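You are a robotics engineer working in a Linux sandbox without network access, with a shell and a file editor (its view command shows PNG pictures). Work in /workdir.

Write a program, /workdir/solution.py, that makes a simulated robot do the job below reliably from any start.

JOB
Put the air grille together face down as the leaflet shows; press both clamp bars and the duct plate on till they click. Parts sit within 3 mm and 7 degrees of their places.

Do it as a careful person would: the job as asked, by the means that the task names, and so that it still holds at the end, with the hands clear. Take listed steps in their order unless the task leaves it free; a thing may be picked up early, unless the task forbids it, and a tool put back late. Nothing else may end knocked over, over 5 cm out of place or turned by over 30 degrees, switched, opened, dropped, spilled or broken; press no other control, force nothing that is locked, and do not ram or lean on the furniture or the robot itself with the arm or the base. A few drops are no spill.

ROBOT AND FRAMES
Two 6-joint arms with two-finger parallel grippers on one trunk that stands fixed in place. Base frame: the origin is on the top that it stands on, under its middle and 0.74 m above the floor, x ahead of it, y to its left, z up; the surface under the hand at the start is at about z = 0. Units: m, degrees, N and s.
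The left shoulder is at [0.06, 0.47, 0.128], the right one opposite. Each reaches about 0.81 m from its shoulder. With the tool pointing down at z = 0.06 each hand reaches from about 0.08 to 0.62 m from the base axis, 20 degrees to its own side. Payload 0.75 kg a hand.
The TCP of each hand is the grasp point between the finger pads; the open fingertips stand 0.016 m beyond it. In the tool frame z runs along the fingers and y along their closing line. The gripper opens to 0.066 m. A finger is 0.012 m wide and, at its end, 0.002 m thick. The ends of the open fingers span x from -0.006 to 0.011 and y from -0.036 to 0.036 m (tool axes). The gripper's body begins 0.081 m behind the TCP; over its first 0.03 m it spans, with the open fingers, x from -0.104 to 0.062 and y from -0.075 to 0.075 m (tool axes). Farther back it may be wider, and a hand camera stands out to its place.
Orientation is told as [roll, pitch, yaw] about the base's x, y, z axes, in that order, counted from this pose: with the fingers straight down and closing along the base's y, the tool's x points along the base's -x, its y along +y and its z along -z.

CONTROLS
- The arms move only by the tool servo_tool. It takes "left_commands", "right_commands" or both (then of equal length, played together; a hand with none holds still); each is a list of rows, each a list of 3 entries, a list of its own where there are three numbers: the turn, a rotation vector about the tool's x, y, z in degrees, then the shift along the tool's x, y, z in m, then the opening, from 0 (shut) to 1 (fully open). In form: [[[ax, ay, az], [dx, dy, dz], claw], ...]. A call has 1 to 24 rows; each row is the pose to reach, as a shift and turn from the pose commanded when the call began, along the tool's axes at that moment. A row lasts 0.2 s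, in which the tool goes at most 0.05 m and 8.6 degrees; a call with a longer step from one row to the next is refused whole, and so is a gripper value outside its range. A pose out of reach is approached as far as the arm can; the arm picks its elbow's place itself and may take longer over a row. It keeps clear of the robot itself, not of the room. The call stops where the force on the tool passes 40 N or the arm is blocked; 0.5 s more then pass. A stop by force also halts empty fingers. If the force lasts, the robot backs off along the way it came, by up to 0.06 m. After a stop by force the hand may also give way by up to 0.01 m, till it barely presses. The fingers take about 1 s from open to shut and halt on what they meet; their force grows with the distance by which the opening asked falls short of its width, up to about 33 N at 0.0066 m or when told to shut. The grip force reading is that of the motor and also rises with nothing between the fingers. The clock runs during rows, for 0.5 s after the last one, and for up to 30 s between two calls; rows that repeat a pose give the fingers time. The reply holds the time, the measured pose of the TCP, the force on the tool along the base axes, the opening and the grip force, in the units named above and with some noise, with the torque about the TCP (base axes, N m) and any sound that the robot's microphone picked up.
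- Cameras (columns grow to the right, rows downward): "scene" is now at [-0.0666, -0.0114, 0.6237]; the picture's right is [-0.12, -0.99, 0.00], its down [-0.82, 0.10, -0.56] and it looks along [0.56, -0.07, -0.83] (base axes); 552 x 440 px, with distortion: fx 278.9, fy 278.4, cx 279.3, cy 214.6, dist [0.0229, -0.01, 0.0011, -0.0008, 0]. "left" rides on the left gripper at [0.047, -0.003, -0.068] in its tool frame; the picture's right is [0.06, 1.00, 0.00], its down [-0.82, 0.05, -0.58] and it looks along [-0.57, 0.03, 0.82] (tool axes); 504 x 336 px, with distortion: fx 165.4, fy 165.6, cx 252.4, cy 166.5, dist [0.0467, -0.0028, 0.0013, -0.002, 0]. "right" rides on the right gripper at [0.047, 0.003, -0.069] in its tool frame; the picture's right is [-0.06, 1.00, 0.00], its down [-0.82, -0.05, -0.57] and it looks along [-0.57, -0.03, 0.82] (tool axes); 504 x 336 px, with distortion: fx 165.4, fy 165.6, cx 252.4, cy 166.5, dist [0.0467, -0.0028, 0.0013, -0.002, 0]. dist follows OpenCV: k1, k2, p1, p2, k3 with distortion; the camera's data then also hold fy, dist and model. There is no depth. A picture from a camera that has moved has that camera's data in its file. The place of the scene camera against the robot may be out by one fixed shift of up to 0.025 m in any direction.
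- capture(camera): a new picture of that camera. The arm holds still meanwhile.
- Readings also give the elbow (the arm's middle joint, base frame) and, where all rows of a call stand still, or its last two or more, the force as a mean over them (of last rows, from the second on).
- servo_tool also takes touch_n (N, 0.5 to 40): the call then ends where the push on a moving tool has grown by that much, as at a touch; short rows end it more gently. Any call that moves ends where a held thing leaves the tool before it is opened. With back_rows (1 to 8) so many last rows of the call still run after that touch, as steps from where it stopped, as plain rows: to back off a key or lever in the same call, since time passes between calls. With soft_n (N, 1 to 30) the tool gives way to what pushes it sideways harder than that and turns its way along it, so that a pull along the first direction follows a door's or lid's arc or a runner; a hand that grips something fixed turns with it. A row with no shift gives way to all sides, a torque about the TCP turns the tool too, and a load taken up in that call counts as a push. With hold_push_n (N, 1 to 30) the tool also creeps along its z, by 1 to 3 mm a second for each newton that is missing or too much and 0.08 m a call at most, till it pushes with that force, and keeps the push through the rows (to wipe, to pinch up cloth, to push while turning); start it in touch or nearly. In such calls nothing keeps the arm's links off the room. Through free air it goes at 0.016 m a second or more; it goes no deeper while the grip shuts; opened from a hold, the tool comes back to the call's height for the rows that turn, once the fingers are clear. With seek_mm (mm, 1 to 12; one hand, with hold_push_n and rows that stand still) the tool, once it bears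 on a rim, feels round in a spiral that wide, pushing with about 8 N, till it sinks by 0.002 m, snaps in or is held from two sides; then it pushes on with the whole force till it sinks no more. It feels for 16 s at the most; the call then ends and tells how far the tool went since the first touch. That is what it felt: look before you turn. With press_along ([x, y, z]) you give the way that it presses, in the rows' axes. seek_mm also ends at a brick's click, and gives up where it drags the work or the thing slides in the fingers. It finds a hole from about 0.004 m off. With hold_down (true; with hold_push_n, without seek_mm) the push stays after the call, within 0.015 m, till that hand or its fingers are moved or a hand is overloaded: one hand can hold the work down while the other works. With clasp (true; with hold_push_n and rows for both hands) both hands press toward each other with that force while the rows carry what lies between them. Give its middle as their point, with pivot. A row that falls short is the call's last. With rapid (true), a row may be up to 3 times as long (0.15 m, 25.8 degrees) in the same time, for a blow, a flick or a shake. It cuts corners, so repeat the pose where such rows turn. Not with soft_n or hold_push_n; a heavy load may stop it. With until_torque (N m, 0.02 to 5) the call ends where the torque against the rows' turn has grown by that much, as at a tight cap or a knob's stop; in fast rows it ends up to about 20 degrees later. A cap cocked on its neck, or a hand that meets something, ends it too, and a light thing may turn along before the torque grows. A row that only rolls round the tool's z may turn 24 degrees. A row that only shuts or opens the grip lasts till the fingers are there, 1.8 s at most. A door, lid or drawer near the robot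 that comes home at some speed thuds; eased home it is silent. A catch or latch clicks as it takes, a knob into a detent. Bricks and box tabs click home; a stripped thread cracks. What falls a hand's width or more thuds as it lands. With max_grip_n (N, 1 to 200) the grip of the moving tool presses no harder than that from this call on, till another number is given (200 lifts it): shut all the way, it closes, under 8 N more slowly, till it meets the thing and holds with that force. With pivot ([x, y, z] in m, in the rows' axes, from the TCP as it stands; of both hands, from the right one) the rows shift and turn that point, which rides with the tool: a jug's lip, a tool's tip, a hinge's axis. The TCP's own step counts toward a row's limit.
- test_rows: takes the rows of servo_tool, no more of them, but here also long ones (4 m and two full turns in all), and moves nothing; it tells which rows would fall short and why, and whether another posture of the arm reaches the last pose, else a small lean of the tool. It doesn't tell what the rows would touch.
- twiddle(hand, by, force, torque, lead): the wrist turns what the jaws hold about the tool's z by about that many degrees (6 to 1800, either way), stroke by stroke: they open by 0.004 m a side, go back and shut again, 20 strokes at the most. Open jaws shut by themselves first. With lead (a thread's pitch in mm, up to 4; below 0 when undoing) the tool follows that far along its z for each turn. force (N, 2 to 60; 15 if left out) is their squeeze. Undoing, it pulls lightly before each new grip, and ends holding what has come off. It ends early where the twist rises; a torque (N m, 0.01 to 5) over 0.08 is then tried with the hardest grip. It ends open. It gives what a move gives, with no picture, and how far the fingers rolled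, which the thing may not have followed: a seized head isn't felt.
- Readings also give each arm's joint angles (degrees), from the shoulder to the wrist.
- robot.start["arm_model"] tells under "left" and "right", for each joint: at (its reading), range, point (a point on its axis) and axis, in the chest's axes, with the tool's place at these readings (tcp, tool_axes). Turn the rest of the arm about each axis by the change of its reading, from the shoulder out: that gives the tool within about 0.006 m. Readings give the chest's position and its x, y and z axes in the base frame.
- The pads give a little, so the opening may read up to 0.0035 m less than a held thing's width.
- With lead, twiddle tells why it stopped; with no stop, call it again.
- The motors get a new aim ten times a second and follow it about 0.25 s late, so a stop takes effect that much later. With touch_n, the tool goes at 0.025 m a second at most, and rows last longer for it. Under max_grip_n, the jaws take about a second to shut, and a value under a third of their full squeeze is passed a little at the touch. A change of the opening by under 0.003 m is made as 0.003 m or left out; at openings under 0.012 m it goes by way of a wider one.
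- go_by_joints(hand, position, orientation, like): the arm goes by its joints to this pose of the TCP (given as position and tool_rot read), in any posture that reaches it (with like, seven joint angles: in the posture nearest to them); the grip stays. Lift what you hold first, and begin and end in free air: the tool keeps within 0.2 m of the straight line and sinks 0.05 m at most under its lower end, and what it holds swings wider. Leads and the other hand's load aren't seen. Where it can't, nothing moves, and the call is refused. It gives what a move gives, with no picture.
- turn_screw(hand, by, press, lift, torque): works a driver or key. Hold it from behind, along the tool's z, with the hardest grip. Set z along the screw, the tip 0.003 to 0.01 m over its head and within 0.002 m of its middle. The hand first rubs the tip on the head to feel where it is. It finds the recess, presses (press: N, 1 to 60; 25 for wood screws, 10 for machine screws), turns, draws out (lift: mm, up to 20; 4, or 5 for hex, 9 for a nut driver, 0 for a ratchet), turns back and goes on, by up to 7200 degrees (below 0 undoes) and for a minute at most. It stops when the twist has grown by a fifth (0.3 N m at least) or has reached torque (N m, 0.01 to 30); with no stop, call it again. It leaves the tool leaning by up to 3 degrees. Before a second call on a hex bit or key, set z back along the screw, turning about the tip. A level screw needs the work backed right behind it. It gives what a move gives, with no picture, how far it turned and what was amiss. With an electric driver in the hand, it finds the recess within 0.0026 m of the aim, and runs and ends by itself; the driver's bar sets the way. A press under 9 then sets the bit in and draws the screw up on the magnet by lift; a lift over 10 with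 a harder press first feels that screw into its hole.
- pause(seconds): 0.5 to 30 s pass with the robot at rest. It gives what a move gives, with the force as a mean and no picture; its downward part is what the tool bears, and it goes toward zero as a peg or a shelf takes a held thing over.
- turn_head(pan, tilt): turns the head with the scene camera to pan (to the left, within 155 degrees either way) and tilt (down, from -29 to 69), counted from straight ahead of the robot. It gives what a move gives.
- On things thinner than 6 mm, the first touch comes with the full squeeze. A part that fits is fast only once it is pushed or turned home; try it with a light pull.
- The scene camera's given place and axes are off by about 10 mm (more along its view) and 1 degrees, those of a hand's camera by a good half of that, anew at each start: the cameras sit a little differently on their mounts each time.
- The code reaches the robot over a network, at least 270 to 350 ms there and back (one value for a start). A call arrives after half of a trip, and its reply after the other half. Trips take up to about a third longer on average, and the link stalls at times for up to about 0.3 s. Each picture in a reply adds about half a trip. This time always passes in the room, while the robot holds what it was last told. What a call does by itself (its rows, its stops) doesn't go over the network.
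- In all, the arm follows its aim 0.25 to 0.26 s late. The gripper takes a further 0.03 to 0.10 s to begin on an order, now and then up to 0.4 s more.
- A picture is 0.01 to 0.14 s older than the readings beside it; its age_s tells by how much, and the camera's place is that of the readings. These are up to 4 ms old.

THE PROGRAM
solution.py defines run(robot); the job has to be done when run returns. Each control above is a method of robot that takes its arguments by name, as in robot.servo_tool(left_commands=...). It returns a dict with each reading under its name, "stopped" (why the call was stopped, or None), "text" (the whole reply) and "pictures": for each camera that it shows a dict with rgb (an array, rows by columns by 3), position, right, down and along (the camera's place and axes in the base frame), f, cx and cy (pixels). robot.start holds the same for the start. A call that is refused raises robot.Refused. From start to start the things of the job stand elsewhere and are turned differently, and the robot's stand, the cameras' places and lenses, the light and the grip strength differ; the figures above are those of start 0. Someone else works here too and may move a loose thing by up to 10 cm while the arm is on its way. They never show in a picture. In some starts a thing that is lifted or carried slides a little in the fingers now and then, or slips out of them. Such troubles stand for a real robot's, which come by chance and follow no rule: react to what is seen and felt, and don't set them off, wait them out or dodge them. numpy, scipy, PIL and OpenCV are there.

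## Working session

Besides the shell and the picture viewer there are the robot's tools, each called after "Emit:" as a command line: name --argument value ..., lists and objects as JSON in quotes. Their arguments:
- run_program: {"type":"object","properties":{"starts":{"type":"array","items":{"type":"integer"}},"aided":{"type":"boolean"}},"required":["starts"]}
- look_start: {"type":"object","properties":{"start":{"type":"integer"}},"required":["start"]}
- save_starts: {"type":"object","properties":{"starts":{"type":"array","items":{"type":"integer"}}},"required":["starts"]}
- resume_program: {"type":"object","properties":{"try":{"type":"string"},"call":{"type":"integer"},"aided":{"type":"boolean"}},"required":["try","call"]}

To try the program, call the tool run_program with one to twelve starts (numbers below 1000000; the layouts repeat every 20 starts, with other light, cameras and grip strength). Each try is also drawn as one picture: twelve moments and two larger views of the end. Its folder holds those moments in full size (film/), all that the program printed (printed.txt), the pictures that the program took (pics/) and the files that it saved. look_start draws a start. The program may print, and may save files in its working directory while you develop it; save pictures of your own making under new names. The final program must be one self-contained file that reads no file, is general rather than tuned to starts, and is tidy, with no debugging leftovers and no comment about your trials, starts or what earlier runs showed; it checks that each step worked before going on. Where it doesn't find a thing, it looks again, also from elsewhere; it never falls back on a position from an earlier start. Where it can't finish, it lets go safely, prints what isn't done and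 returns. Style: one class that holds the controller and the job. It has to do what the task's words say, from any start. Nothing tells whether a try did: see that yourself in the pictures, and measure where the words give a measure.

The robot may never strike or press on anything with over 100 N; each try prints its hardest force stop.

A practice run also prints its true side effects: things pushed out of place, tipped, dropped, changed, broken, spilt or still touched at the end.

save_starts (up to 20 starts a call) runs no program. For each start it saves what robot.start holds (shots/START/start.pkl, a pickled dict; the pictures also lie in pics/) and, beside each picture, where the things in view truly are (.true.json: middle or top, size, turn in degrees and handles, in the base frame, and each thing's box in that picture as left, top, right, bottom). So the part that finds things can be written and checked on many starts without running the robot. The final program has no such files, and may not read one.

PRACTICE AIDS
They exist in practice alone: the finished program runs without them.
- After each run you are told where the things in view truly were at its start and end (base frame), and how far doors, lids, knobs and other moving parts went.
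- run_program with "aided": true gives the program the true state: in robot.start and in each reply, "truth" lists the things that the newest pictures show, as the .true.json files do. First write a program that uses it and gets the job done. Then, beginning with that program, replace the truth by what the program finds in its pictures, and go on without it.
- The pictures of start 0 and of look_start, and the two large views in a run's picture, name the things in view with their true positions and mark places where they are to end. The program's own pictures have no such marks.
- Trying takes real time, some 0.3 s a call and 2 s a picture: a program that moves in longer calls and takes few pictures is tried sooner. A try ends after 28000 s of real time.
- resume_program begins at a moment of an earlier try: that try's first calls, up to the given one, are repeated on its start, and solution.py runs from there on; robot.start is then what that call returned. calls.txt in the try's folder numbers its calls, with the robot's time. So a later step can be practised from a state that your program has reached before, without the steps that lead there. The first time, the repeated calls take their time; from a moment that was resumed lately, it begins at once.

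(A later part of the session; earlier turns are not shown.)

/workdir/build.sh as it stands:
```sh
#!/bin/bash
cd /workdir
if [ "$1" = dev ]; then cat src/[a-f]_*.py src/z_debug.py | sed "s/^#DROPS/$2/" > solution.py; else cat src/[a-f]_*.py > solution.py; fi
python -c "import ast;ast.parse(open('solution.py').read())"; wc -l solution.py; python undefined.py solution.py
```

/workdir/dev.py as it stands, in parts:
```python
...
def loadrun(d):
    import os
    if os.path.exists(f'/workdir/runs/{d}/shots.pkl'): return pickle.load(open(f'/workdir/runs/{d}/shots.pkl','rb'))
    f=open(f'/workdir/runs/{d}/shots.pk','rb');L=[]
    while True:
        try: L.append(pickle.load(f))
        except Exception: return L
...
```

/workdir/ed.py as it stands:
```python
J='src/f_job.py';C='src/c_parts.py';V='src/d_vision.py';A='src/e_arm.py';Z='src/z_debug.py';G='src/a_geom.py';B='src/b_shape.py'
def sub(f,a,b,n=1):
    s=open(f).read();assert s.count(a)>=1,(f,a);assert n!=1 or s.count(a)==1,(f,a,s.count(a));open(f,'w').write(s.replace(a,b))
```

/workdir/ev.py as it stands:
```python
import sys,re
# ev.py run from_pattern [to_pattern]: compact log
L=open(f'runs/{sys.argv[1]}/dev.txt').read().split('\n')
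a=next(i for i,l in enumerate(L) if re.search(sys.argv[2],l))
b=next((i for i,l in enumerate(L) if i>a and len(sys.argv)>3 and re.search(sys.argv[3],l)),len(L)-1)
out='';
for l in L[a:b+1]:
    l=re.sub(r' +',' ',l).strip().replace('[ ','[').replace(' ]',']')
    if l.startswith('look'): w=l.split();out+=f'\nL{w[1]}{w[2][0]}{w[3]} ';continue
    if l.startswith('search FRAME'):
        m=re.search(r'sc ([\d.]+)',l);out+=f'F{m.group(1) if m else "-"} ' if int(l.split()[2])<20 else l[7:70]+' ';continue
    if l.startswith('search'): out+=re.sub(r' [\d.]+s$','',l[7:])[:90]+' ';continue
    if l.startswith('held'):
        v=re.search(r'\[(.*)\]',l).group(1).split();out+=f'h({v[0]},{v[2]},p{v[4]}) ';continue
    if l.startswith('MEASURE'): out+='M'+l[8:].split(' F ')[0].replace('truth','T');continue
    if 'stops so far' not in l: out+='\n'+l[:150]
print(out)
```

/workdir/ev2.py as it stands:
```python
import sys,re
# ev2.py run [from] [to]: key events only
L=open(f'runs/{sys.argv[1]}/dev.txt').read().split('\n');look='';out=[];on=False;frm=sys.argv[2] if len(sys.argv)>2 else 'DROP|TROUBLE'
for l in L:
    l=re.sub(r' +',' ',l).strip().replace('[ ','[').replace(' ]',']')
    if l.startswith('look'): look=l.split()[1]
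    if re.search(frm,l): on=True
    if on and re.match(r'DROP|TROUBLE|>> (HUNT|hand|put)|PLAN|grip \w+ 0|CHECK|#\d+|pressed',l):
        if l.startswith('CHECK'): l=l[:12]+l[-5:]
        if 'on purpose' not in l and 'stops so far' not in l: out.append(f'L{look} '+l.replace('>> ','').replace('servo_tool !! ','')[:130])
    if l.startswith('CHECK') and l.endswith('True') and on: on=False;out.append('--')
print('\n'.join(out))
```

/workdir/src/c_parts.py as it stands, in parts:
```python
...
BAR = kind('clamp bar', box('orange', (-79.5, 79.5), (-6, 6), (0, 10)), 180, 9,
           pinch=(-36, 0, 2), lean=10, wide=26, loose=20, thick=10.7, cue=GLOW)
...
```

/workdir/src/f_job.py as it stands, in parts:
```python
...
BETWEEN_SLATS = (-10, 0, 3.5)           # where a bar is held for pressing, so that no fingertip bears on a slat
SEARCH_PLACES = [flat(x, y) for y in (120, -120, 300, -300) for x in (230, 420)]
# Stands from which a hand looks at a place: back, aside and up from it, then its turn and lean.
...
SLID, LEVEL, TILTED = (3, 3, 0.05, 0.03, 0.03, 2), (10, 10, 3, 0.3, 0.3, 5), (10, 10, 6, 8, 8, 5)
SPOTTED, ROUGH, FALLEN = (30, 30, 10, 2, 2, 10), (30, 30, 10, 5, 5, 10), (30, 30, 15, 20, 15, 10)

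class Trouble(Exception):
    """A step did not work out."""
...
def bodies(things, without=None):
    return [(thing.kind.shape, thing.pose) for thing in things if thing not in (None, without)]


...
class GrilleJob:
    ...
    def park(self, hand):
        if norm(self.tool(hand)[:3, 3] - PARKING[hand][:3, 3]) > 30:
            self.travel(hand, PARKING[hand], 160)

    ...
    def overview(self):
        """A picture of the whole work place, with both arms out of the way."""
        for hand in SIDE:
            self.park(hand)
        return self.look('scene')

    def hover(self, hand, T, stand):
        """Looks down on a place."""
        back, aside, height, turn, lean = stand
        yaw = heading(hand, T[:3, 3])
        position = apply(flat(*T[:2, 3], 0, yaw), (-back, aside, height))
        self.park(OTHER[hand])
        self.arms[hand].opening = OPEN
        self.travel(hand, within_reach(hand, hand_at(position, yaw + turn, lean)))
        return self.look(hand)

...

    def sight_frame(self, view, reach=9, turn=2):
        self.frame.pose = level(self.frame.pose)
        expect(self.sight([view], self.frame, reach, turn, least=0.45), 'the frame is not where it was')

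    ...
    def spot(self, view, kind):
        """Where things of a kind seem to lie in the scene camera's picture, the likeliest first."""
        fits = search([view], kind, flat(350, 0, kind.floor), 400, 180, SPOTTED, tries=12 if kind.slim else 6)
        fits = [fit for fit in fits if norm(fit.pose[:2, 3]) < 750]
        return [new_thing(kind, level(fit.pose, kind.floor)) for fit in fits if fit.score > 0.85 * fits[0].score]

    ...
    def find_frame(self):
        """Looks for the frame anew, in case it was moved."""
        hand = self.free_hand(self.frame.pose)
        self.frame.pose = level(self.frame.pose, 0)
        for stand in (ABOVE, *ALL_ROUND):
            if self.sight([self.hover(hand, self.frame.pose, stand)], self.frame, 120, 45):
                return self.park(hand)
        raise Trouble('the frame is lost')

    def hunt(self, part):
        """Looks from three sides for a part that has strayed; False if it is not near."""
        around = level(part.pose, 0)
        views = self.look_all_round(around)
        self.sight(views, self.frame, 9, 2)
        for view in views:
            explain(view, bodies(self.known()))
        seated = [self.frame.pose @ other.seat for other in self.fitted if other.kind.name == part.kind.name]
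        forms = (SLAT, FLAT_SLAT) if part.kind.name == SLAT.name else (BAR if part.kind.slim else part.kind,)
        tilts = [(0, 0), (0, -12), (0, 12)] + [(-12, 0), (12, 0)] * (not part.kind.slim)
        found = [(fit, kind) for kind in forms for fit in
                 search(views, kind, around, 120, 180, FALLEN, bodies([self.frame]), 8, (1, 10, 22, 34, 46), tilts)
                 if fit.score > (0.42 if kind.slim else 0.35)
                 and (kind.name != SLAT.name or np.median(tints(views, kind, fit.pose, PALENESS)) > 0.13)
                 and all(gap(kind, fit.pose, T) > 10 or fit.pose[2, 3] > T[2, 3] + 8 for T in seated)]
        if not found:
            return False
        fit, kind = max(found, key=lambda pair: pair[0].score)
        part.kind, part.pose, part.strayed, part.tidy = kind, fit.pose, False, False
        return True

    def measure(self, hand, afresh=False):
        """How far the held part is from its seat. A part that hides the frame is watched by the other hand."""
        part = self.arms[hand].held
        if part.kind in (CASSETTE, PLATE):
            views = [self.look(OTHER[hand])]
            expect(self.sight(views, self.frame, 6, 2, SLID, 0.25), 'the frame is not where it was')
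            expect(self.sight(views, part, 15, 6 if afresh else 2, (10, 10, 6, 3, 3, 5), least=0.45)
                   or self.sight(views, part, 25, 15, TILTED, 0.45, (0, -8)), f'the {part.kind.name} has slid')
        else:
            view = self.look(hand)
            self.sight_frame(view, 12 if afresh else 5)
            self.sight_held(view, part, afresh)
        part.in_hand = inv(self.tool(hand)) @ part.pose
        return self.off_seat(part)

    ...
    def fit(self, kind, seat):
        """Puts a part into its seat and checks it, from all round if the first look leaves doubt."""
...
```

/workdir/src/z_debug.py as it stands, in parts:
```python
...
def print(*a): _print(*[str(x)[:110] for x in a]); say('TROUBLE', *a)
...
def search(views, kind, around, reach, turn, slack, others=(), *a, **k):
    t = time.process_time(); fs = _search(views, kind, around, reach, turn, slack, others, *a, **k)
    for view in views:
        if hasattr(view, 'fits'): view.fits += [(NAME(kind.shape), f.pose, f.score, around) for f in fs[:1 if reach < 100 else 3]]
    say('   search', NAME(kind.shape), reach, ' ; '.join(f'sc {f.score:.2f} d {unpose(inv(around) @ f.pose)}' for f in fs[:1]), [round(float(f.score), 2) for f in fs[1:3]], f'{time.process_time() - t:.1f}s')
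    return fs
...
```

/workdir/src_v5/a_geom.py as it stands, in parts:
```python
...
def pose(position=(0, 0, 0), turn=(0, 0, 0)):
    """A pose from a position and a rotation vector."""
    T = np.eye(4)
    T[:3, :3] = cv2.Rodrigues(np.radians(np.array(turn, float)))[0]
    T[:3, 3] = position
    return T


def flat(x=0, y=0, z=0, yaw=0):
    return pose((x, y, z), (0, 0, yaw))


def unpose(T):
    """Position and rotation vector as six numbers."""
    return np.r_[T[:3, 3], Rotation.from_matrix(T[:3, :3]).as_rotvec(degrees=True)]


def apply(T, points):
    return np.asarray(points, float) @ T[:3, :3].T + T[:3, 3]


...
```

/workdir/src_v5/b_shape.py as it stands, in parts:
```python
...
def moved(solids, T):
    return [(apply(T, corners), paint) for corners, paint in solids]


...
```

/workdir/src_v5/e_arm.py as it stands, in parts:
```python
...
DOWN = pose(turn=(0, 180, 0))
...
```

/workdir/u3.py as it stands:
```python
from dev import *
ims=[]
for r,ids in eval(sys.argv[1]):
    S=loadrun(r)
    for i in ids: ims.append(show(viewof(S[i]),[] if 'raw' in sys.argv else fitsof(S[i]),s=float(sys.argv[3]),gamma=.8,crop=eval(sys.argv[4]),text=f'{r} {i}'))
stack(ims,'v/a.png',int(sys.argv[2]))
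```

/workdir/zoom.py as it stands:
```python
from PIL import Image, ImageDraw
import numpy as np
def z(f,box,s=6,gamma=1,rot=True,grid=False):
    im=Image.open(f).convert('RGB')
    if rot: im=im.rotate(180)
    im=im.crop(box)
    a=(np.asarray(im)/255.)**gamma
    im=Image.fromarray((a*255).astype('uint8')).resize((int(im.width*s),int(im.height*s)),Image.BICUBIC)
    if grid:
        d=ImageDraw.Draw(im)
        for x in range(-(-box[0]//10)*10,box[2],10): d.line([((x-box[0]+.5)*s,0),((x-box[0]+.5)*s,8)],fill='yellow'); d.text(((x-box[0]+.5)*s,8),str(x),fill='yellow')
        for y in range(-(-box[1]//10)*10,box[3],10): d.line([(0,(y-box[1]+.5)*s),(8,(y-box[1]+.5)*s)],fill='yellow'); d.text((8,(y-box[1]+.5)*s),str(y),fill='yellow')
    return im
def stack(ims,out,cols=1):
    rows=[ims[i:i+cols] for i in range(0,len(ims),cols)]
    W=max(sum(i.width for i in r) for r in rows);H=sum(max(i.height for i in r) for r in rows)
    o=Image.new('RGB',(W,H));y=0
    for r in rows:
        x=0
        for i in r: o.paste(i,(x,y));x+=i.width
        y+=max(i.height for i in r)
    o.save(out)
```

```bash
cd /workdir; for s in 120 127 129; do echo == $s; python ev2.py 027_start$s | grep -v "no draught\|frame is lost" | head -34; done
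```

```text
== 120
L18 TROUBLE stopped in row 5 (left hand): the held thing left the tool; the commanded pose is now the measured one
L22 HUNT True FLAT_SLAT [245. 268.7 13.7] yaw 91 tilt 28 truth [241. 270. 16.] yaw -90.0 tilt 123
L23 PLAN left FLAT_SLAT 1 lean 0 at [243.9 272.1 14.1 -20.9 -23.1 88.5] tidy False
L24 grip left 0 -> 18.9 #75 33.1
L24 hand_over ['left'] {} #76
L24 #77 ['heard: thud', 'stopped in row 11 (left hand): the held thing left the tool; the commanded pose is now the measured one'] {}
L24 TROUBLE stopped in row 11 (left hand): the held thing left the tool; the commanded pose is now the measured one
L28 HUNT True FLAT_SLAT [152.4 213.8 1.1] yaw 101 tilt 1 truth [148. 215. 2.] yaw -79.0 tilt 90
L29 PLAN right FLAT_SLAT 1 lean 25 at [156.6 217.6 -0.4 1.2 0.5 101.] tidy False
L30 grip right 0 -> 18.6 #97 32.7
L30 hand_over ['right'] {} #98
L32 PLAN left SLAT 1 lean 20 at [293.1 -7.5 132.9 2.5 -77. -161.6] tidy False
L33 grip left 0 -> 2.1 #119 33.2
L38 CHECK slat [ True
--
L76 TROUBLE stopped in row 6 (left hand): the held thing left the tool; the commanded pose is now the measured one
L80 HUNT True BAR [463.5 273.8 15.4] yaw 91 tilt 3 truth [459. 272. 14.] yaw 0.0 tilt 0
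L81 PLAN left BAR 7 lean 10 at [463.6 277.5 7.4 -2.3 -2.2 90.6] tidy False
L82 grip left 0 -> 10.8 #292 33.0
L87 grip left 0 -> 10.8 #314 33.0
L87 #318 ['heard: snap'] {'hold_push_n': 22}
L87 pressed [1.1 -1.6 -1.6] [-2.1, 3.7, 4.8]
L88 CHECK clamp  True
--
L90 DROP 0.81 [394.4 12.5 72.7 5.7 0.7 -13.8]
L94 HUNT True BAR [391. 18.9 45.7] yaw -10 tilt 10 truth [383. 18. 44.] yaw 6.0 tilt 87
L95 PLAN left BAR 8 lean 10 at [392.5 20.5 39.5 2.2 -10.1 -9.9] tidy False
L96 grip left 0 -> 8.7 #357 32.5
L96 hand_over ['left'] {} #358
L98 PLAN right BAR 8 lean 20 at [289.3 -1. 132.8 1.2 -65.6 166.] tidy False
L99 grip right 0 -> 10.8 #372 33.0
L103 grip right 0 -> 10.8 #389 33.4
L103 pressed [2.3 3.4 -2.9] [0.4, -0.6, 4.7]
L107 grip right 0 -> 10.8 #415 32.9
== 127
L17 TROUBLE stopped in row 5 (left hand): the held thing left the tool; the commanded pose is now the measured one
L21 HUNT True SLAT [246.8 324.2 18.5] yaw 92 tilt 1 truth [253. 320. 19.] yaw -90.0 tilt 0
L22 PLAN left SLAT 1 lean 10 at [246.6 324.2 6.7 -0.7 -0.4 91.8] tidy False
L23 grip left 0 -> 1.7 #72 32.4
L29 CHECK slat [ True
--
L74 DROP 0.73 [372.6 140.3 67. 1.4 1.4 -30.]
L78 HUNT True BAR [384. 159.9 6.8] yaw -13 tilt 1 truth [386. 153. 6.] yaw 76.0 tilt 90
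L79 PLAN left BAR 8 lean 10 at [383.9 160. 3.5 -0.7 0.6 -13.] tidy False
L80 grip left 0 -> 8.7 #288 32.9
L80 hand_over ['left'] {} #289
L82 PLAN right BAR 8 lean 20 at [287.7 -1.7 130.7 -0.4 -66.2 165.3] tidy False
L83 grip right 0 -> 11.0 #302 32.8
L84 PLAN left FRAME 8 lean 0 at [314.9 53.2 0.6 -0.2 0.3 81.4] tidy True
L85 grip left 0 -> 3.8 #313 33.5
L91 grip right 0 -> 10.7 #342 32.9
L91 pressed [1.8 6.7 -2.7] [2.2, 6.8, 4.9]
L96 grip right 0 -> 10.7 #377 32.8
L96 #383 ['stopped in row 12 (right hand): the force on the tool passed its limit at 40 N (the readings are from after the stop); the 
L96 TROUBLE stopped in row 12 (right hand): the force on the tool passed its limit at 40 N (the readings are from after the stop); the
L96 put_back ['right'] {} #386
L100 HUNT True BAR [355.8 63.6 41.6] yaw -13 tilt 8 truth [354. 58. 41.] yaw 76.0 tilt 171
L101 PLAN left BAR 8 lean 10 at [357.7 62.9 35.9 -3.4 -6.9 -13.] tidy False
L102 grip left 0 -> 10.7 #412 32.9
L106 grip left 0 -> 10.7 #426 32.5
L106 pressed [2.6 -4.7 -2.9] [-0.6, 1.5, 5.9]
L110 grip left 0 -> 10.7 #453 32.6
L110 pressed [3.2 -3.9 -5.4] [-0.7, 2.2, 4.8]
L110 hand_over ['left'] {} #463
L112 PLAN right SIDEWAYS_BAR 8 lean 20 at [285.6 5.7 134. 0.6 -71.7 163.8] tidy False
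L113 grip right 0 -> 9.0 #477 32.6
L113 hand_over ['right'] {} #480
L115 PLAN left BAR 8 lean 20 at [294.3 -4.4 134.3 -0. -76.1 -160.9] tidy False
L116 grip left 0 -> 11.3 #495 33.3
== 129
L65 TROUBLE the fingers missed the clamp bar
L69 HUNT True BAR [439.4 190.5 14.8] yaw -112 tilt 7 truth [423. 199. 14.] yaw 159.0 tilt 0
L70 PLAN left BAR 7 lean 10 at [439.7 192.3 8.2 3.7 -7.2 -111.6] tidy False
L71 grip left 0 -> 11.2 #234 28.0
L76 grip left 0 -> 10.9 #252 27.9
L76 #254 ['heard: snap'] {'hold_push_n': 14}
L76 pressed [0.5 -1.2 -1.4] [-0.7, 5.2, 3.4]
L77 CHECK clamp  True
--
L83 TROUBLE stopped in row 5 (left hand): the held thing left the tool; the commanded pose is now the measured one
L87 HUNT True BAR [332.7 271.6 14.4] yaw 93 tilt 1 truth [316. 278. 14.] yaw 4.0 tilt 0
L88 PLAN left BAR 8 lean 10 at [332.6 271.6 7. 0.4 1.2 93.4] tidy False
L89 grip left 0 -> 10.9 #298 28.1
L89 DROP 0.36 [316.8 216.4 64. 15.2 -2.1 125.]
L93 HUNT True BAR [316.7 214.1 14.5] yaw 124 tilt 7 truth [302. 220. 14.] yaw 35.0 tilt 0
L94 PLAN left BAR 8 lean 10 at [317.7 214.2 8.3 4.1 7.4 124.1] tidy False
L95 grip left 0 -> 10.9 #324 28.0
L99 grip left 0 -> 10.9 #342 27.9
L99 #344 ['heard: snap'] {'hold_push_n': 14}
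L99 pressed [-0.1 0.7 -1.] [-1.3, 4.0, 3.5]
L100 CHECK clamp  True
--
L102 DROP 0.47 [179.6 -68.4 86.8 0.5 -3.1 0.6]
L106 HUNT True CASSETTE [181.2 -80.7 48.6] yaw -1 tilt 21 truth [175. -81. 49.] yaw -180.0 tilt 21
L107 PLAN right CASSETTE 9 lean 0 at [181.9 -76.6 38. 21. -1.2 -1.] tidy False
L108 grip right 0 -> 20.8 #382 27.6
L114 CHECK filter True
--
L116 DROP 0.72 [302.6 -51. 83. 0.5 -2.9 2.4]
L120 HUNT True PLATE [303.2 -46. 57.7] yaw 5 tilt 15 truth [296. -41. 56.] yaw -86.0 tilt 16
L121 PLAN right PLATE 10 lean 0 at [299.1 -41.6 36.1 10.1 12.3 4.1] tidy False
L122 grip right 0 -> 2.8 #433 28.4
L126 #451 ['heard: snap'] {'hold_push_n': 22}
L126 pressed [1.1 2.7 -1.9] [-0.8, -3.7, 1.9]
```

```bash
cd /workdir; cat > slips.py <<'E'
import glob,re,sys
n=0
for d in sorted(glob.glob('runs/0*')):
    try: L=open(d+'/dev.txt').read().split('\n')
    except: continue
    if int(d[5:8])<int(sys.argv[1]): continue
    n+=1;plan='';g=0;k=0;looks=0
    for l in L:
        if l.startswith('PLAN'): plan=' '.join(l.split()[1:4]);k+=1
        m=re.match(r'\s+grip \w+ 0 -> \S+ #(\d+)',l)
        if m: g=int(m[1]);looks=0
        if l.startswith('  look'): looks+=1
        m=re.match(r'\s+#(\d+) servo_tool.*row (\d+).*left the tool',l)
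        if m: print(d[5:],plan,'pick',k,'call+',int(m[1])-g,'row',m[2],'looks',looks,'thud' in l)
print(n)
E
python slips.py 15; for s in 120 137; do python - <<E
from dev import *
S=loadrun('027_start$s')
for sh in S[::-1]:
    t=[t for t in sh['truth'] or [] if 'shutter' in t['name']]
    if t: print(t[0]['centre'],t[0]['tilt'],t[0]['size']);break
E
done; python ev2.py 027_start137 | tail -22 | cut -c1-140
```

```text
015_start0 duct plate [ pick 22 call+ 311 row 5 looks 90 False
017_start25 slat 1 lean pick 4 call+ 62 row 6 looks 24 False
017_start26 slat 0 lean pick 7 call+ 168 row 9 looks 47 False
017_start34 slat 4 lean pick 10 call+ 151 row 5 looks 60 False
017_start34 duct plate 10 pick 26 call+ 417 row 6 looks 151 False
018_start0 left BAR 8 pick 9 call+ 1 row 5 looks 0 False
018_start10 left SLAT 6 pick 7 call+ 1 row 5 looks 0 False
023_start44 left SLAT 2 pick 3 call+ 1 row 4 looks 0 False
023_start45 left SLAT 4 pick 5 call+ 1 row 5 looks 0 False
023_start47 right PLATE 10 pick 14 call+ 4 row 7 looks 1 False
024_start54 left SLAT 1 pick 2 call+ 1 row 5 looks 0 False
025_start64 left SLAT 3 pick 6 call+ 1 row 5 looks 0 False
025_start64 left BAR 7 pick 16 call+ 9 row 3 looks 3 False
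027_start120 left SLAT 1 pick 2 call+ 1 row 5 looks 0 False
027_start120 left FLAT_SLAT 1 pick 3 call+ 2 row 11 looks 0 True
027_start120 left BAR 7 pick 11 call+ 1 row 6 looks 0 False
027_start127 left SLAT 1 pick 2 call+ 1 row 5 looks 0 False
027_start129 left BAR 8 pick 10 call+ 1 row 5 looks 0 False
80
[0.534, 0.14, 0.018] 149 [0.072, 0.072, 0.038]
[0.43, 0.233, 0.038] 51 [0.072, 0.072, 0.038]
L145 TROUBLE the right arm fell short
L145 #595 ["right hand out of reach, approached as far as the arm can: row 1 (row 1: the arm would meet the robot's body; short by 0.03
L145 TROUBLE the right arm fell short
L145 #597 ["right hand out of reach, approached as far as the arm can: row 1 (row 1: the arm would meet the robot's body; short by 0.02
L145 TROUBLE the right arm fell short
L145 #599 ["right hand out of reach, approached as far as the arm can: row 1 (row 1: the arm would meet the robot's body; short by 0.02
L145 TROUBLE the right arm fell short
L145 #601 ["right hand out of reach, approached as far as the arm can: row 1 (row 1: the arm would meet the robot's body; short by 0.03
L145 TROUBLE the right arm fell short
L147 #611 ["right hand out of reach, approached as far as the arm can: row 6 (row 6: the arm would meet the robot's body; short by 0.00
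L147 TROUBLE the right arm fell short
L149 #621 ["right hand out of reach, approached as far as the arm can: row 6 (row 6: the arm would meet the robot's body; short by 0.00
L149 TROUBLE the right arm fell short
L149 #623 ["right hand out of reach, approached as far as the arm can: row 1 (row 1: the arm would meet the robot's body; short by 0.02
L149 TROUBLE the right arm fell short
L149 #625 ["right hand out of reach, approached as far as the arm can: row 1 (row 1: the arm would meet the robot's body; short by 0.03
L149 TROUBLE the right arm fell short
L149 #627 ["right hand out of reach, approached as far as the arm can: row 1 (row 1: the arm would meet the robot's body; short by 0.02
L149 TROUBLE the right arm fell short
L149 #629 ["right hand out of reach, approached as far as the arm can: row 1 (row 1: the arm would meet the robot's body; short by 0.02
L149 TROUBLE the right arm fell short
L149 TROUBLE Not fitted: draught shutter
```

```bash
cd /workdir; python ev.py 027_start137 "look 136 " "look 146 " | cut -c1-260 | head -40; grep -m3 "meet the robot" runs/027_start137/dev.txt | cut -c1-420; python - <<'E'
from dev import *
S=loadrun('027_start137')
for i in range(140,150): print(i,S[i]['cam'],unpose(S[i]['tools']['left']@DOWN),unpose(S[i]['tools']['right']@DOWN))
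E
```

```text
L136l#561 SHUTTER 6 sc 0.80 d [-0. -0.1 -0.7 0.8 0.3 -0.5] [] 
grip left 0 -> 3.9 #563 31.7
DROP 0.49 [440.9 240.8 108.5 0.9 1.4 -87.7]
TROUBLE dropped on purpose
>> free_hands [] {'let_go': False} #567
>> find_frame [] {} #570
L137l#572 FRAME 120 sc 0.63 d [-0.1 0.8 1.2 0. -0.3 -0.5] [0.34, 0.33] 16 
L138l#575 
L139l#577 
L140l#579 F0.52 SHUTTER 120 sc 0.23 d [8.5 -19.9 9.7 -14.5 0.9 -3.] [0.21, 0.21] 
>> HUNT False SHUTTER [441.1 240.3 127.5] yaw -88 tilt 1 truth [430. 233. 38.] yaw -71.0 tilt 51
L141s#581 SHUTTER 400 sc 0.28 d [98.5 237. 0.2 0. -0.1 -51.] [0.28, 0.27] 
L142l#583 
L143l#585 
L144l#587 F0.49 SHUTTER 120 sc 0.23 d [-10.3 -28.2 26.5 -31.1 -7.1 -37.5] [0.21, 0.19] 
>> HUNT False SHUTTER [448.5 237. 28.] yaw -51 tilt 0 truth [430. 233. 38.] yaw -71.0 tilt 51
L145r#590 
#591 servo_tool !! ["right hand out of reach, approached as far as the arm can: row 6 (row 6: the arm would meet the robot's body; short by 0.008 m an
TROUBLE the right arm fell short
>> free_hands [] {'let_go': True} #591
#593 servo_tool !! ["right hand out of reach, approached as far as the arm can: row 1 (row 1: the arm would meet the robot's body; short by 0.029 m an
TROUBLE the right arm fell short
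>> free_hands [] {'let_go': False} #593
#595 servo_tool !! ["right hand out of reach, approached as far as the arm can: row 1 (row 1: the arm would meet the robot's body; short by 0.031 m an
TROUBLE the right arm fell short
>> free_hands [] {'let_go': True} #595
#597 servo_tool !! ["right hand out of reach, approached as far as the arm can: row 1 (row 1: the arm would meet the robot's body; short by 0.029 m an
TROUBLE the right arm fell short
>> free_hands [] {'let_go': False} #597
#599 servo_tool !! ["right hand out of reach, approached as far as the arm can: row 1 (row 1: the arm would meet the robot's body; short by 0.029 m an
TROUBLE the right arm fell short
>> free_hands [] {'let_go': True} #599
#601 servo_tool !! ["right hand out of reach, approached as far as the arm can: row 1 (row 1: the arm would meet the robot's body; short by 0.03 m and
TROUBLE the right arm fell short
>> free_hands [] {'let_go': False} #601
>> find_frame [] {} #604
L146l#607 
  #591 servo_tool !! ["right hand out of reach, approached as far as the arm can: row 6 (row 6: the arm would meet the robot's body; short by 0.008 m and 3.0 degrees)"] {}
  #593 servo_tool !! ["right hand out of reach, approached as far as the arm can: row 1 (row 1: the arm would meet the robot's body; short by 0.029 m and 2.0 degrees)"] {}
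  #595 servo_tool !! ["right hand out of reach, approached as far as the arm can: row 1 (row 1: the arm would meet the robot's body; short by 0.031 m and 2.0 degrees)"] {}
140 left [344.34 213.03 131.3    0.72 -12.1    9.18] [ 249.01 -399.6   211.29   -0.23   -0.08   20.22]
141 scene [251.68 398.59 210.31   0.03  -0.   -20.14] [ 249.01 -399.5   211.29   -0.23   -0.09   20.22]
142 left [425.71 336.63 132.16  -7.32 -10.37 -70.72] [ 249.01 -399.5   211.29   -0.23   -0.09   20.22]
143 left [431.42 248.8  189.78  -2.31  -7.66 -30.87] [ 249.01 -399.5   211.29   -0.23   -0.09   20.22]
144 left [351.92 208.71 130.51   0.79 -11.91   8.99] [ 249.01 -399.5   211.29   -0.23   -0.09   20.22]
145 right [250.78 399.29 210.33  -0.11  -0.18 -19.93] [-38.45 -85.4  129.34   5.48 -10.87  53.2 ]
146 left [306.01 163.46 200.68  -3.63  -7.56 -51.32] [ 250.1  -397.88  210.11    0.04    0.16   20.11]
147 right [251.38 399.09 210.41   0.03  -0.   -19.94] [-40.11 -84.61 130.77   5.6  -11.05  53.48]
148 left [305.9  165.36 200.27  -3.44  -7.42 -51.22] [ 250.1  -399.64  210.64   -0.06    0.06   20.21]
149 right [250.97 398.88 210.72   0.01  -0.1  -19.94] [-39.49 -82.62 132.09   5.64 -11.16  53.47]
```

View /workdir/runs/027_start137/film/11_1557s.png

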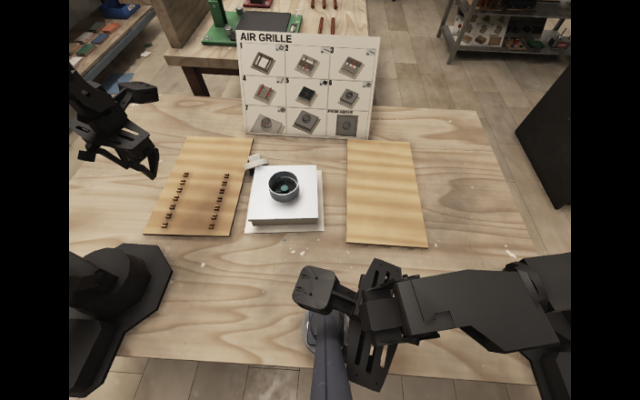

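```bash
cd /workdir; python - <<'E'
from ed import *
sub(J,"""        position = apply(flat(*T[:2, 3], 0, yaw), (-back, aside, height))
""","""        position = apply(flat(*T[:2, 3], 0, yaw), (-back, aside, height))
        position[:2] *= max(TRUNK_ROOM / norm(position[:2]), 1)
""")
sub(J,"if norm(fit.pose[:2, 3]) < 750]","if TRUNK_ROOM < norm(fit.pose[:2, 3]) < 750 and fit.pose[0, 3] > 40]")
sub(J,"SEARCH_PLACES =","TRUNK_ROOM = 140                        # how far from the trunk a hand stays while it looks around\nSEARCH_PLACES =")
sub(J,'''        """Looks for the frame anew, in case it was moved."""''','''        """Looks for the frame anew, in case it was moved. If it does not show, a fallen part may be covering it."""''')
sub(J,"""                return self.park(hand)
        raise Trouble('the frame is lost')
""","""                break
        self.park(hand)
""")
E
python ev.py 027_start129 "look 63 " "look 71 " | cut -c1-200; python u3.py "[('027_start129',(63,64,65,70,71,72))]" 3 0.9 None
```

```text
L63l#202 F0.54 BAR 120 sc 0.75 d [102.3 136.7 12.4 19.6 -3.6 -22.9] [0.66] 
>> HUNT True BAR [437.7 192.3 17.1] yaw -109 tilt 20 truth [422. 200. 14.] yaw 161.0 tilt 0
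L64l#205 BAR 20 sc 0.74 d [-0.4 -0.6 -2.7 -0. 0. -0.6] [] 
PLAN left BAR 7 lean 10 at [439.8 192.1 9.7 14. -18.3 -108.2] tidy False
L65l#207 BAR 6 sc 0.65 d [-0.6 0.7 2.8 -0. 0.2 0.] [] 
grip left 0 -> 12.1 #214 27.8
grip left 26 -> 25.7 #215 0.1
TROUBLE the fingers missed the clamp bar
>> free_hands [] {'let_go': False} #215
>> find_frame [] {} #218
L66l#220 FRAME 120 sc 0.68 d [-0.7 2.9 0.2 0.2 0. 0.3] [0.51, 0.51] 6.5s 
L67l#223 
L68l#225 
L69l#227 F0.49 BAR 120 sc 0.69 d [2.3 1.1 9.8 6.8 -1. -2.6] [0.52] 
>> HUNT True BAR [439.4 190.5 14.8] yaw -112 tilt 7 truth [423. 199. 14.] yaw 159.0 tilt 0
L70l#229 BAR 20 sc 0.69 d [-1.9 -1.1 -1.5 -0. -0. 0.] [0.54] 
PLAN left BAR 7 lean 10 at [439.7 192.3 8.2 3.7 -7.2 -111.6] tidy False
L71l#231 
```

View /workdir/v/a.png

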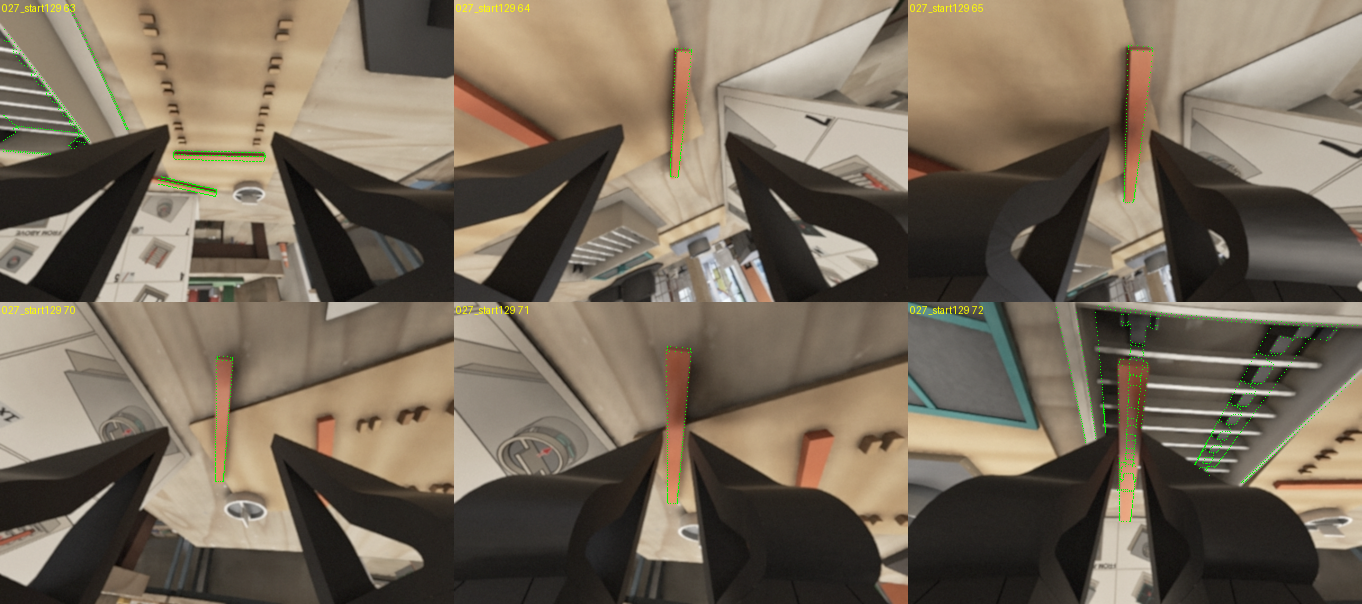

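```bash
cd /workdir; python - <<'E'
from ed import *
sub(J,"""        found = [(fit, kind) for kind in forms for fit in
                 search(views, kind, around, 120, 180, FALLEN, bodies([self.frame]), 8, (1, 10, 22, 34, 46), tilts)
""","""        slack = FALLEN_BAR if BAR in forms else FALLEN
        found = [(fit, kind) for kind in forms for fit in
                 search(views, kind, around, 120, 180, slack, bodies([self.frame]), 8, (1, 10, 22, 34, 46), tilts)
""")
sub(J,"SPOTTED, ROUGH, FALLEN = (30, 30, 10, 2, 2, 10), (30, 30, 10, 5, 5, 10), (30, 30, 15, 20, 15, 10)",
"SPOTTED, ROUGH = (30, 30, 10, 2, 2, 10), (30, 30, 10, 5, 5, 10)\nFALLEN, FALLEN_BAR = (30, 30, 15, 20, 15, 10), (30, 30, 15, 2, 15, 10)")
E
python ev.py 027_start126 "look 9 " "look 33 " | cut -c1-170; grep -c . runs/023_start46/dev.txt; python ev.py 023_start46 "look 16 " "look 27 " | cut -c1-170
```

```text
L9r#25 F0.62 
PLAN right FRAME 0 lean 0 at [377.9 -35.7 0.4 0.1 -0.3 8.4] tidy True
L10r#27 F0.59 
grip right 0 -> 3.8 #32 33.1
grip right 20 -> 19.7 #34 0.1
L11r#37 F0.69 
L12l#40 SLAT 12 sc 0.82 d [1. -1. -1. -0. -0. 0.] [0.76] 
PLAN left SLAT 0 lean 20 at [221.1 215.1 8. 0. 0. -88.7] tidy True
L13l#42 SLAT 6 sc 0.68 d [-0.4 0.4 1.7 0.1 0. 0.1] [0.62] 
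grip left 0 -> 1.9 #44 33.5
L14l#47 F0.65 h(0.2,0.,p-0.) M[2.2 5.2 62.7 -0.1 -0.7 -1.] T [2.4 5.1 62.] yaw -1 tilt 0
L15l#52 F0.60 h(0.,-0.,p-0.) M[-0.7 0.6 44.6 -0.1 -0.2 -0.] T [-0.6 0.3 43.] yaw 0 tilt 0
L16l#54 F0.58 h(0.1,0.3,p-0.5) M[-0.1 2. 34.8 0.1 -0.4 0.4] T [-0.8 1.3 33.] yaw 1 tilt 1
L17l#59 F0.45 h(-0.,0.,p-0.) M[0.2 0.2 1.5 0.3 -0.7 0.3] T [-0.6 0.3 0.] yaw 0 tilt 0
grip left 9 -> 9.7 #60 0.0
L18l#63 F0.67 SLAT 1 sc 0.87 d [0. -0.2 0.1 0. -0.1 -0.1] [] 
CHECK slat [0. -0.2 0.1 0. -0.1 -0.1] truth [-0.6 0.3 0.] yaw 0 tilt 0 True
L19l#65 SLAT 12 sc 0.80 d [1. -0.7 -0. -0. -0. -0.2] [0.67] 
PLAN left SLAT 1 lean 15 at [249.3 215.8 9. 0. 0. -89.] tidy True
L20l#67 SLAT 6 sc 0.73 d [-0. 0.3 -0.1 -0. -0.2 0.1] [] 
grip left 0 -> 1.9 #69 32.8
L21l#72 F0.66 h(-1.,-0.1,p0.2) M[4.4 8.2 59.5 0.4 0.5 0.2] T [4.3 8.1 59.] yaw 1 tilt 1
L22l#78 F0.59 h(-0.,0.,p-0.) M[-0.1 0.8 40.4 0. 0. -0.] T [-1.2 0.7 40.] yaw 0 tilt 1
L23l#80 F0.55 h(0.,0.,p-0.) M[-1.1 1.2 32.6 0. 0.6 -0.5] T [-1.4 1.7 31.] yaw 0 tilt 1
L24l#87 F0.49 h(0.,0.,p-0.) M[0.9 0.1 3.5 0.4 -0.5 0.4] T [0. -0. 3.] yaw 1 tilt 1
grip left 9 -> 9.7 #88 0.0
L25l#91 F0.69 SLAT 1 sc 0.92 d [0. 0.2 -0. -0.1 -0.1 0.2] [] 
CHECK slat [0. 0.2 -0. -0.1 -0.1 0.2] truth [0. -0. 0.] yaw 0 tilt 0 True
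L26l#93 SLAT 12 sc 0.85 d [0.8 -0.9 -0.9 0. 0. -0.] [] 
PLAN left SLAT 2 lean 10 at [277.1 216.6 8.1 0. 0. -88.8] tidy True
L27l#95 SLAT 6 sc 0.76 d [-0.3 0.6 1.4 0. -0.1 -0.1] [] 
grip left 0 -> 1.9 #98 32.7
L28l#101 F0.71 h(0.2,0.,p-0.) M[7.8 4.5 58.6 -0. 0.4 0.1] T [7.7 4.3 58.] yaw 1 tilt 1
L29l#107 F0.56 h(-0.,-0.,p0.) M[-0.8 -0.9 42.5 -0.1 -0.1 -0.3] T [-1.3 -0.8 42.] yaw 0 tilt 1
L30l#110 F0.58 h(0.,-0.,p-0.) M[-0.4 0.4 43.1 0.2 0.2 0.2] T [-0.6 0.4 42.] yaw 1 tilt 1
L31l#112 F0.51 h(-0.,0.,p-0.) M[-1.2 2.5 27.7 0.6 0.2 0.1] T [-1. 2.3 27.] yaw 1 tilt 1
L32l#115 F0.52 h(0.,0.2,p-0.2) M[-0. -0. 0.2 0. 0.1 0.] T [-0.6 0.4 0.] yaw 0 tilt 0
grip left 9 -> 9.7 #116 0.1
L33l#119 
484

L16r#56 F0.67 
L17l#59 F0.64 h(-0.2,-0.,p0.) M[7.1 1.2 59.4 -0.1 -1. -0.5] T [7.5 0.9 60.] yaw 0 tilt 1
L18l#65 F0.60 h(-0.,0.,p0.) M[-1.9 1.8 45.3 0. 0. 0.3] T [-1. 1.8 46.] yaw 1 tilt 1
L19l#71 F0.60 h(-0.,0.,p0.) M[-0.3 0.7 40.3 0.2 0.2 0.1] T [0.5 0.1 41.] yaw 1 tilt 1
L20l#73 F0.58 h(0.,0.,p-0.) M[-0.2 -0.4 32.5 -0.2 0.1 0.] T [0.8 -0.9 33.] yaw 1 tilt 1
L21l#77 F0.58 h(0.2,0.6,p-1.) M[-1.5 0.1 2.8 0.2 -1. -0.1] T [-0.4 -0.2 3.] yaw 1 tilt 1
grip left 9 -> 9.5 #78 0.1
L22l#81 F0.67 SLAT 1 sc 0.88 d [-0. 0.4 -0.1 0.2 -0.1 0.1] [] 
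CHECK slat [-0. 0.4 -0.1 0.2 -0.1 0.1] truth [-0.5 0.1 0.] yaw 0 tilt 0 True
L23l#83 SLAT 12 sc 0.85 d [1.6 -0.3 -0.5 0. -0.2 0.] [] 
PLAN left SLAT 1 lean 15 at [249.2 216.2 8.5 0. 0. -88.9] tidy True
L24l#85 SLAT 6 sc 0.80 d [-0.2 0. 0.7 -0.2 -0.4 0.] [] 
grip left 0 -> 1.9 #87 32.9
L25l#90 F0.73 h(-0.3,0.,p-0.) M[10.3 3.1 61.7 -0. -0. 0.1] T [10.4 2.4 62.] yaw 0 tilt 1
L26l#93 F0.61 h(0.,0.,p-0.) M[-1.2 0.1 42.9 -0.2 0.3 -0.5] T [-0.5 0.7 43.] yaw 0 tilt 1
L27l#95 
```

```bash
cd /workdir; python u3.py "[('027_start126',(16,17,24))]" 3 0.9 None
```

```text
(no output)
```

View /workdir/v/a.png

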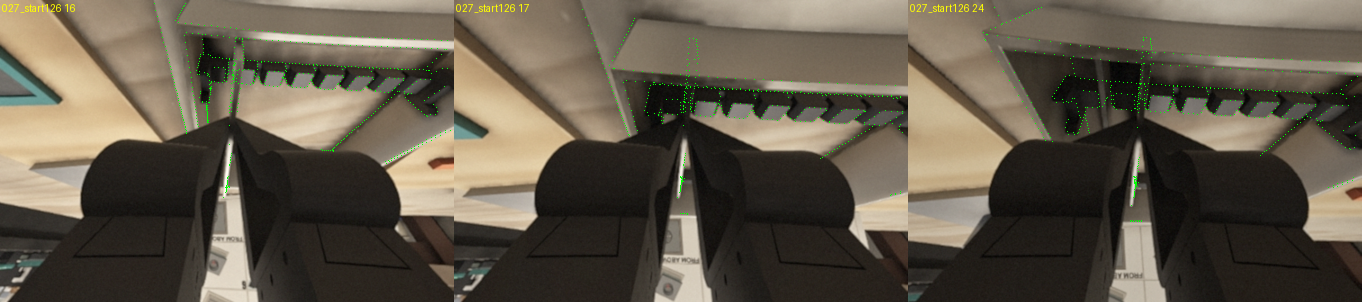

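```bash
cd /workdir; python - <<'E'
from ed import *
sub(J,"    def sight_frame(self, view, reach=9, turn=2):","    def sight_frame(self, view, reach=9, turn=2, least=0.45):")
sub(J,"reach, turn, least=0.45), 'the frame is not","reach, turn, least=least), 'the frame is not")
sub(J,"""            self.sight_frame(view, 12 if afresh else 5)
""","""            # The lower the hand, the more of the frame is hidden behind its own wall.
            self.sight_frame(view, 12 if afresh else 5, least=np.interp(part.pose[2, 3], (20, 62), (0.25, 0.45)))
""")
E
./build.sh dev "DROPS = {9:1, 10:1}"
```

```text
1571 solution.py
undefined []
no attr [] unused methods [] unused globals [] long [478, 1079, 1233]
```

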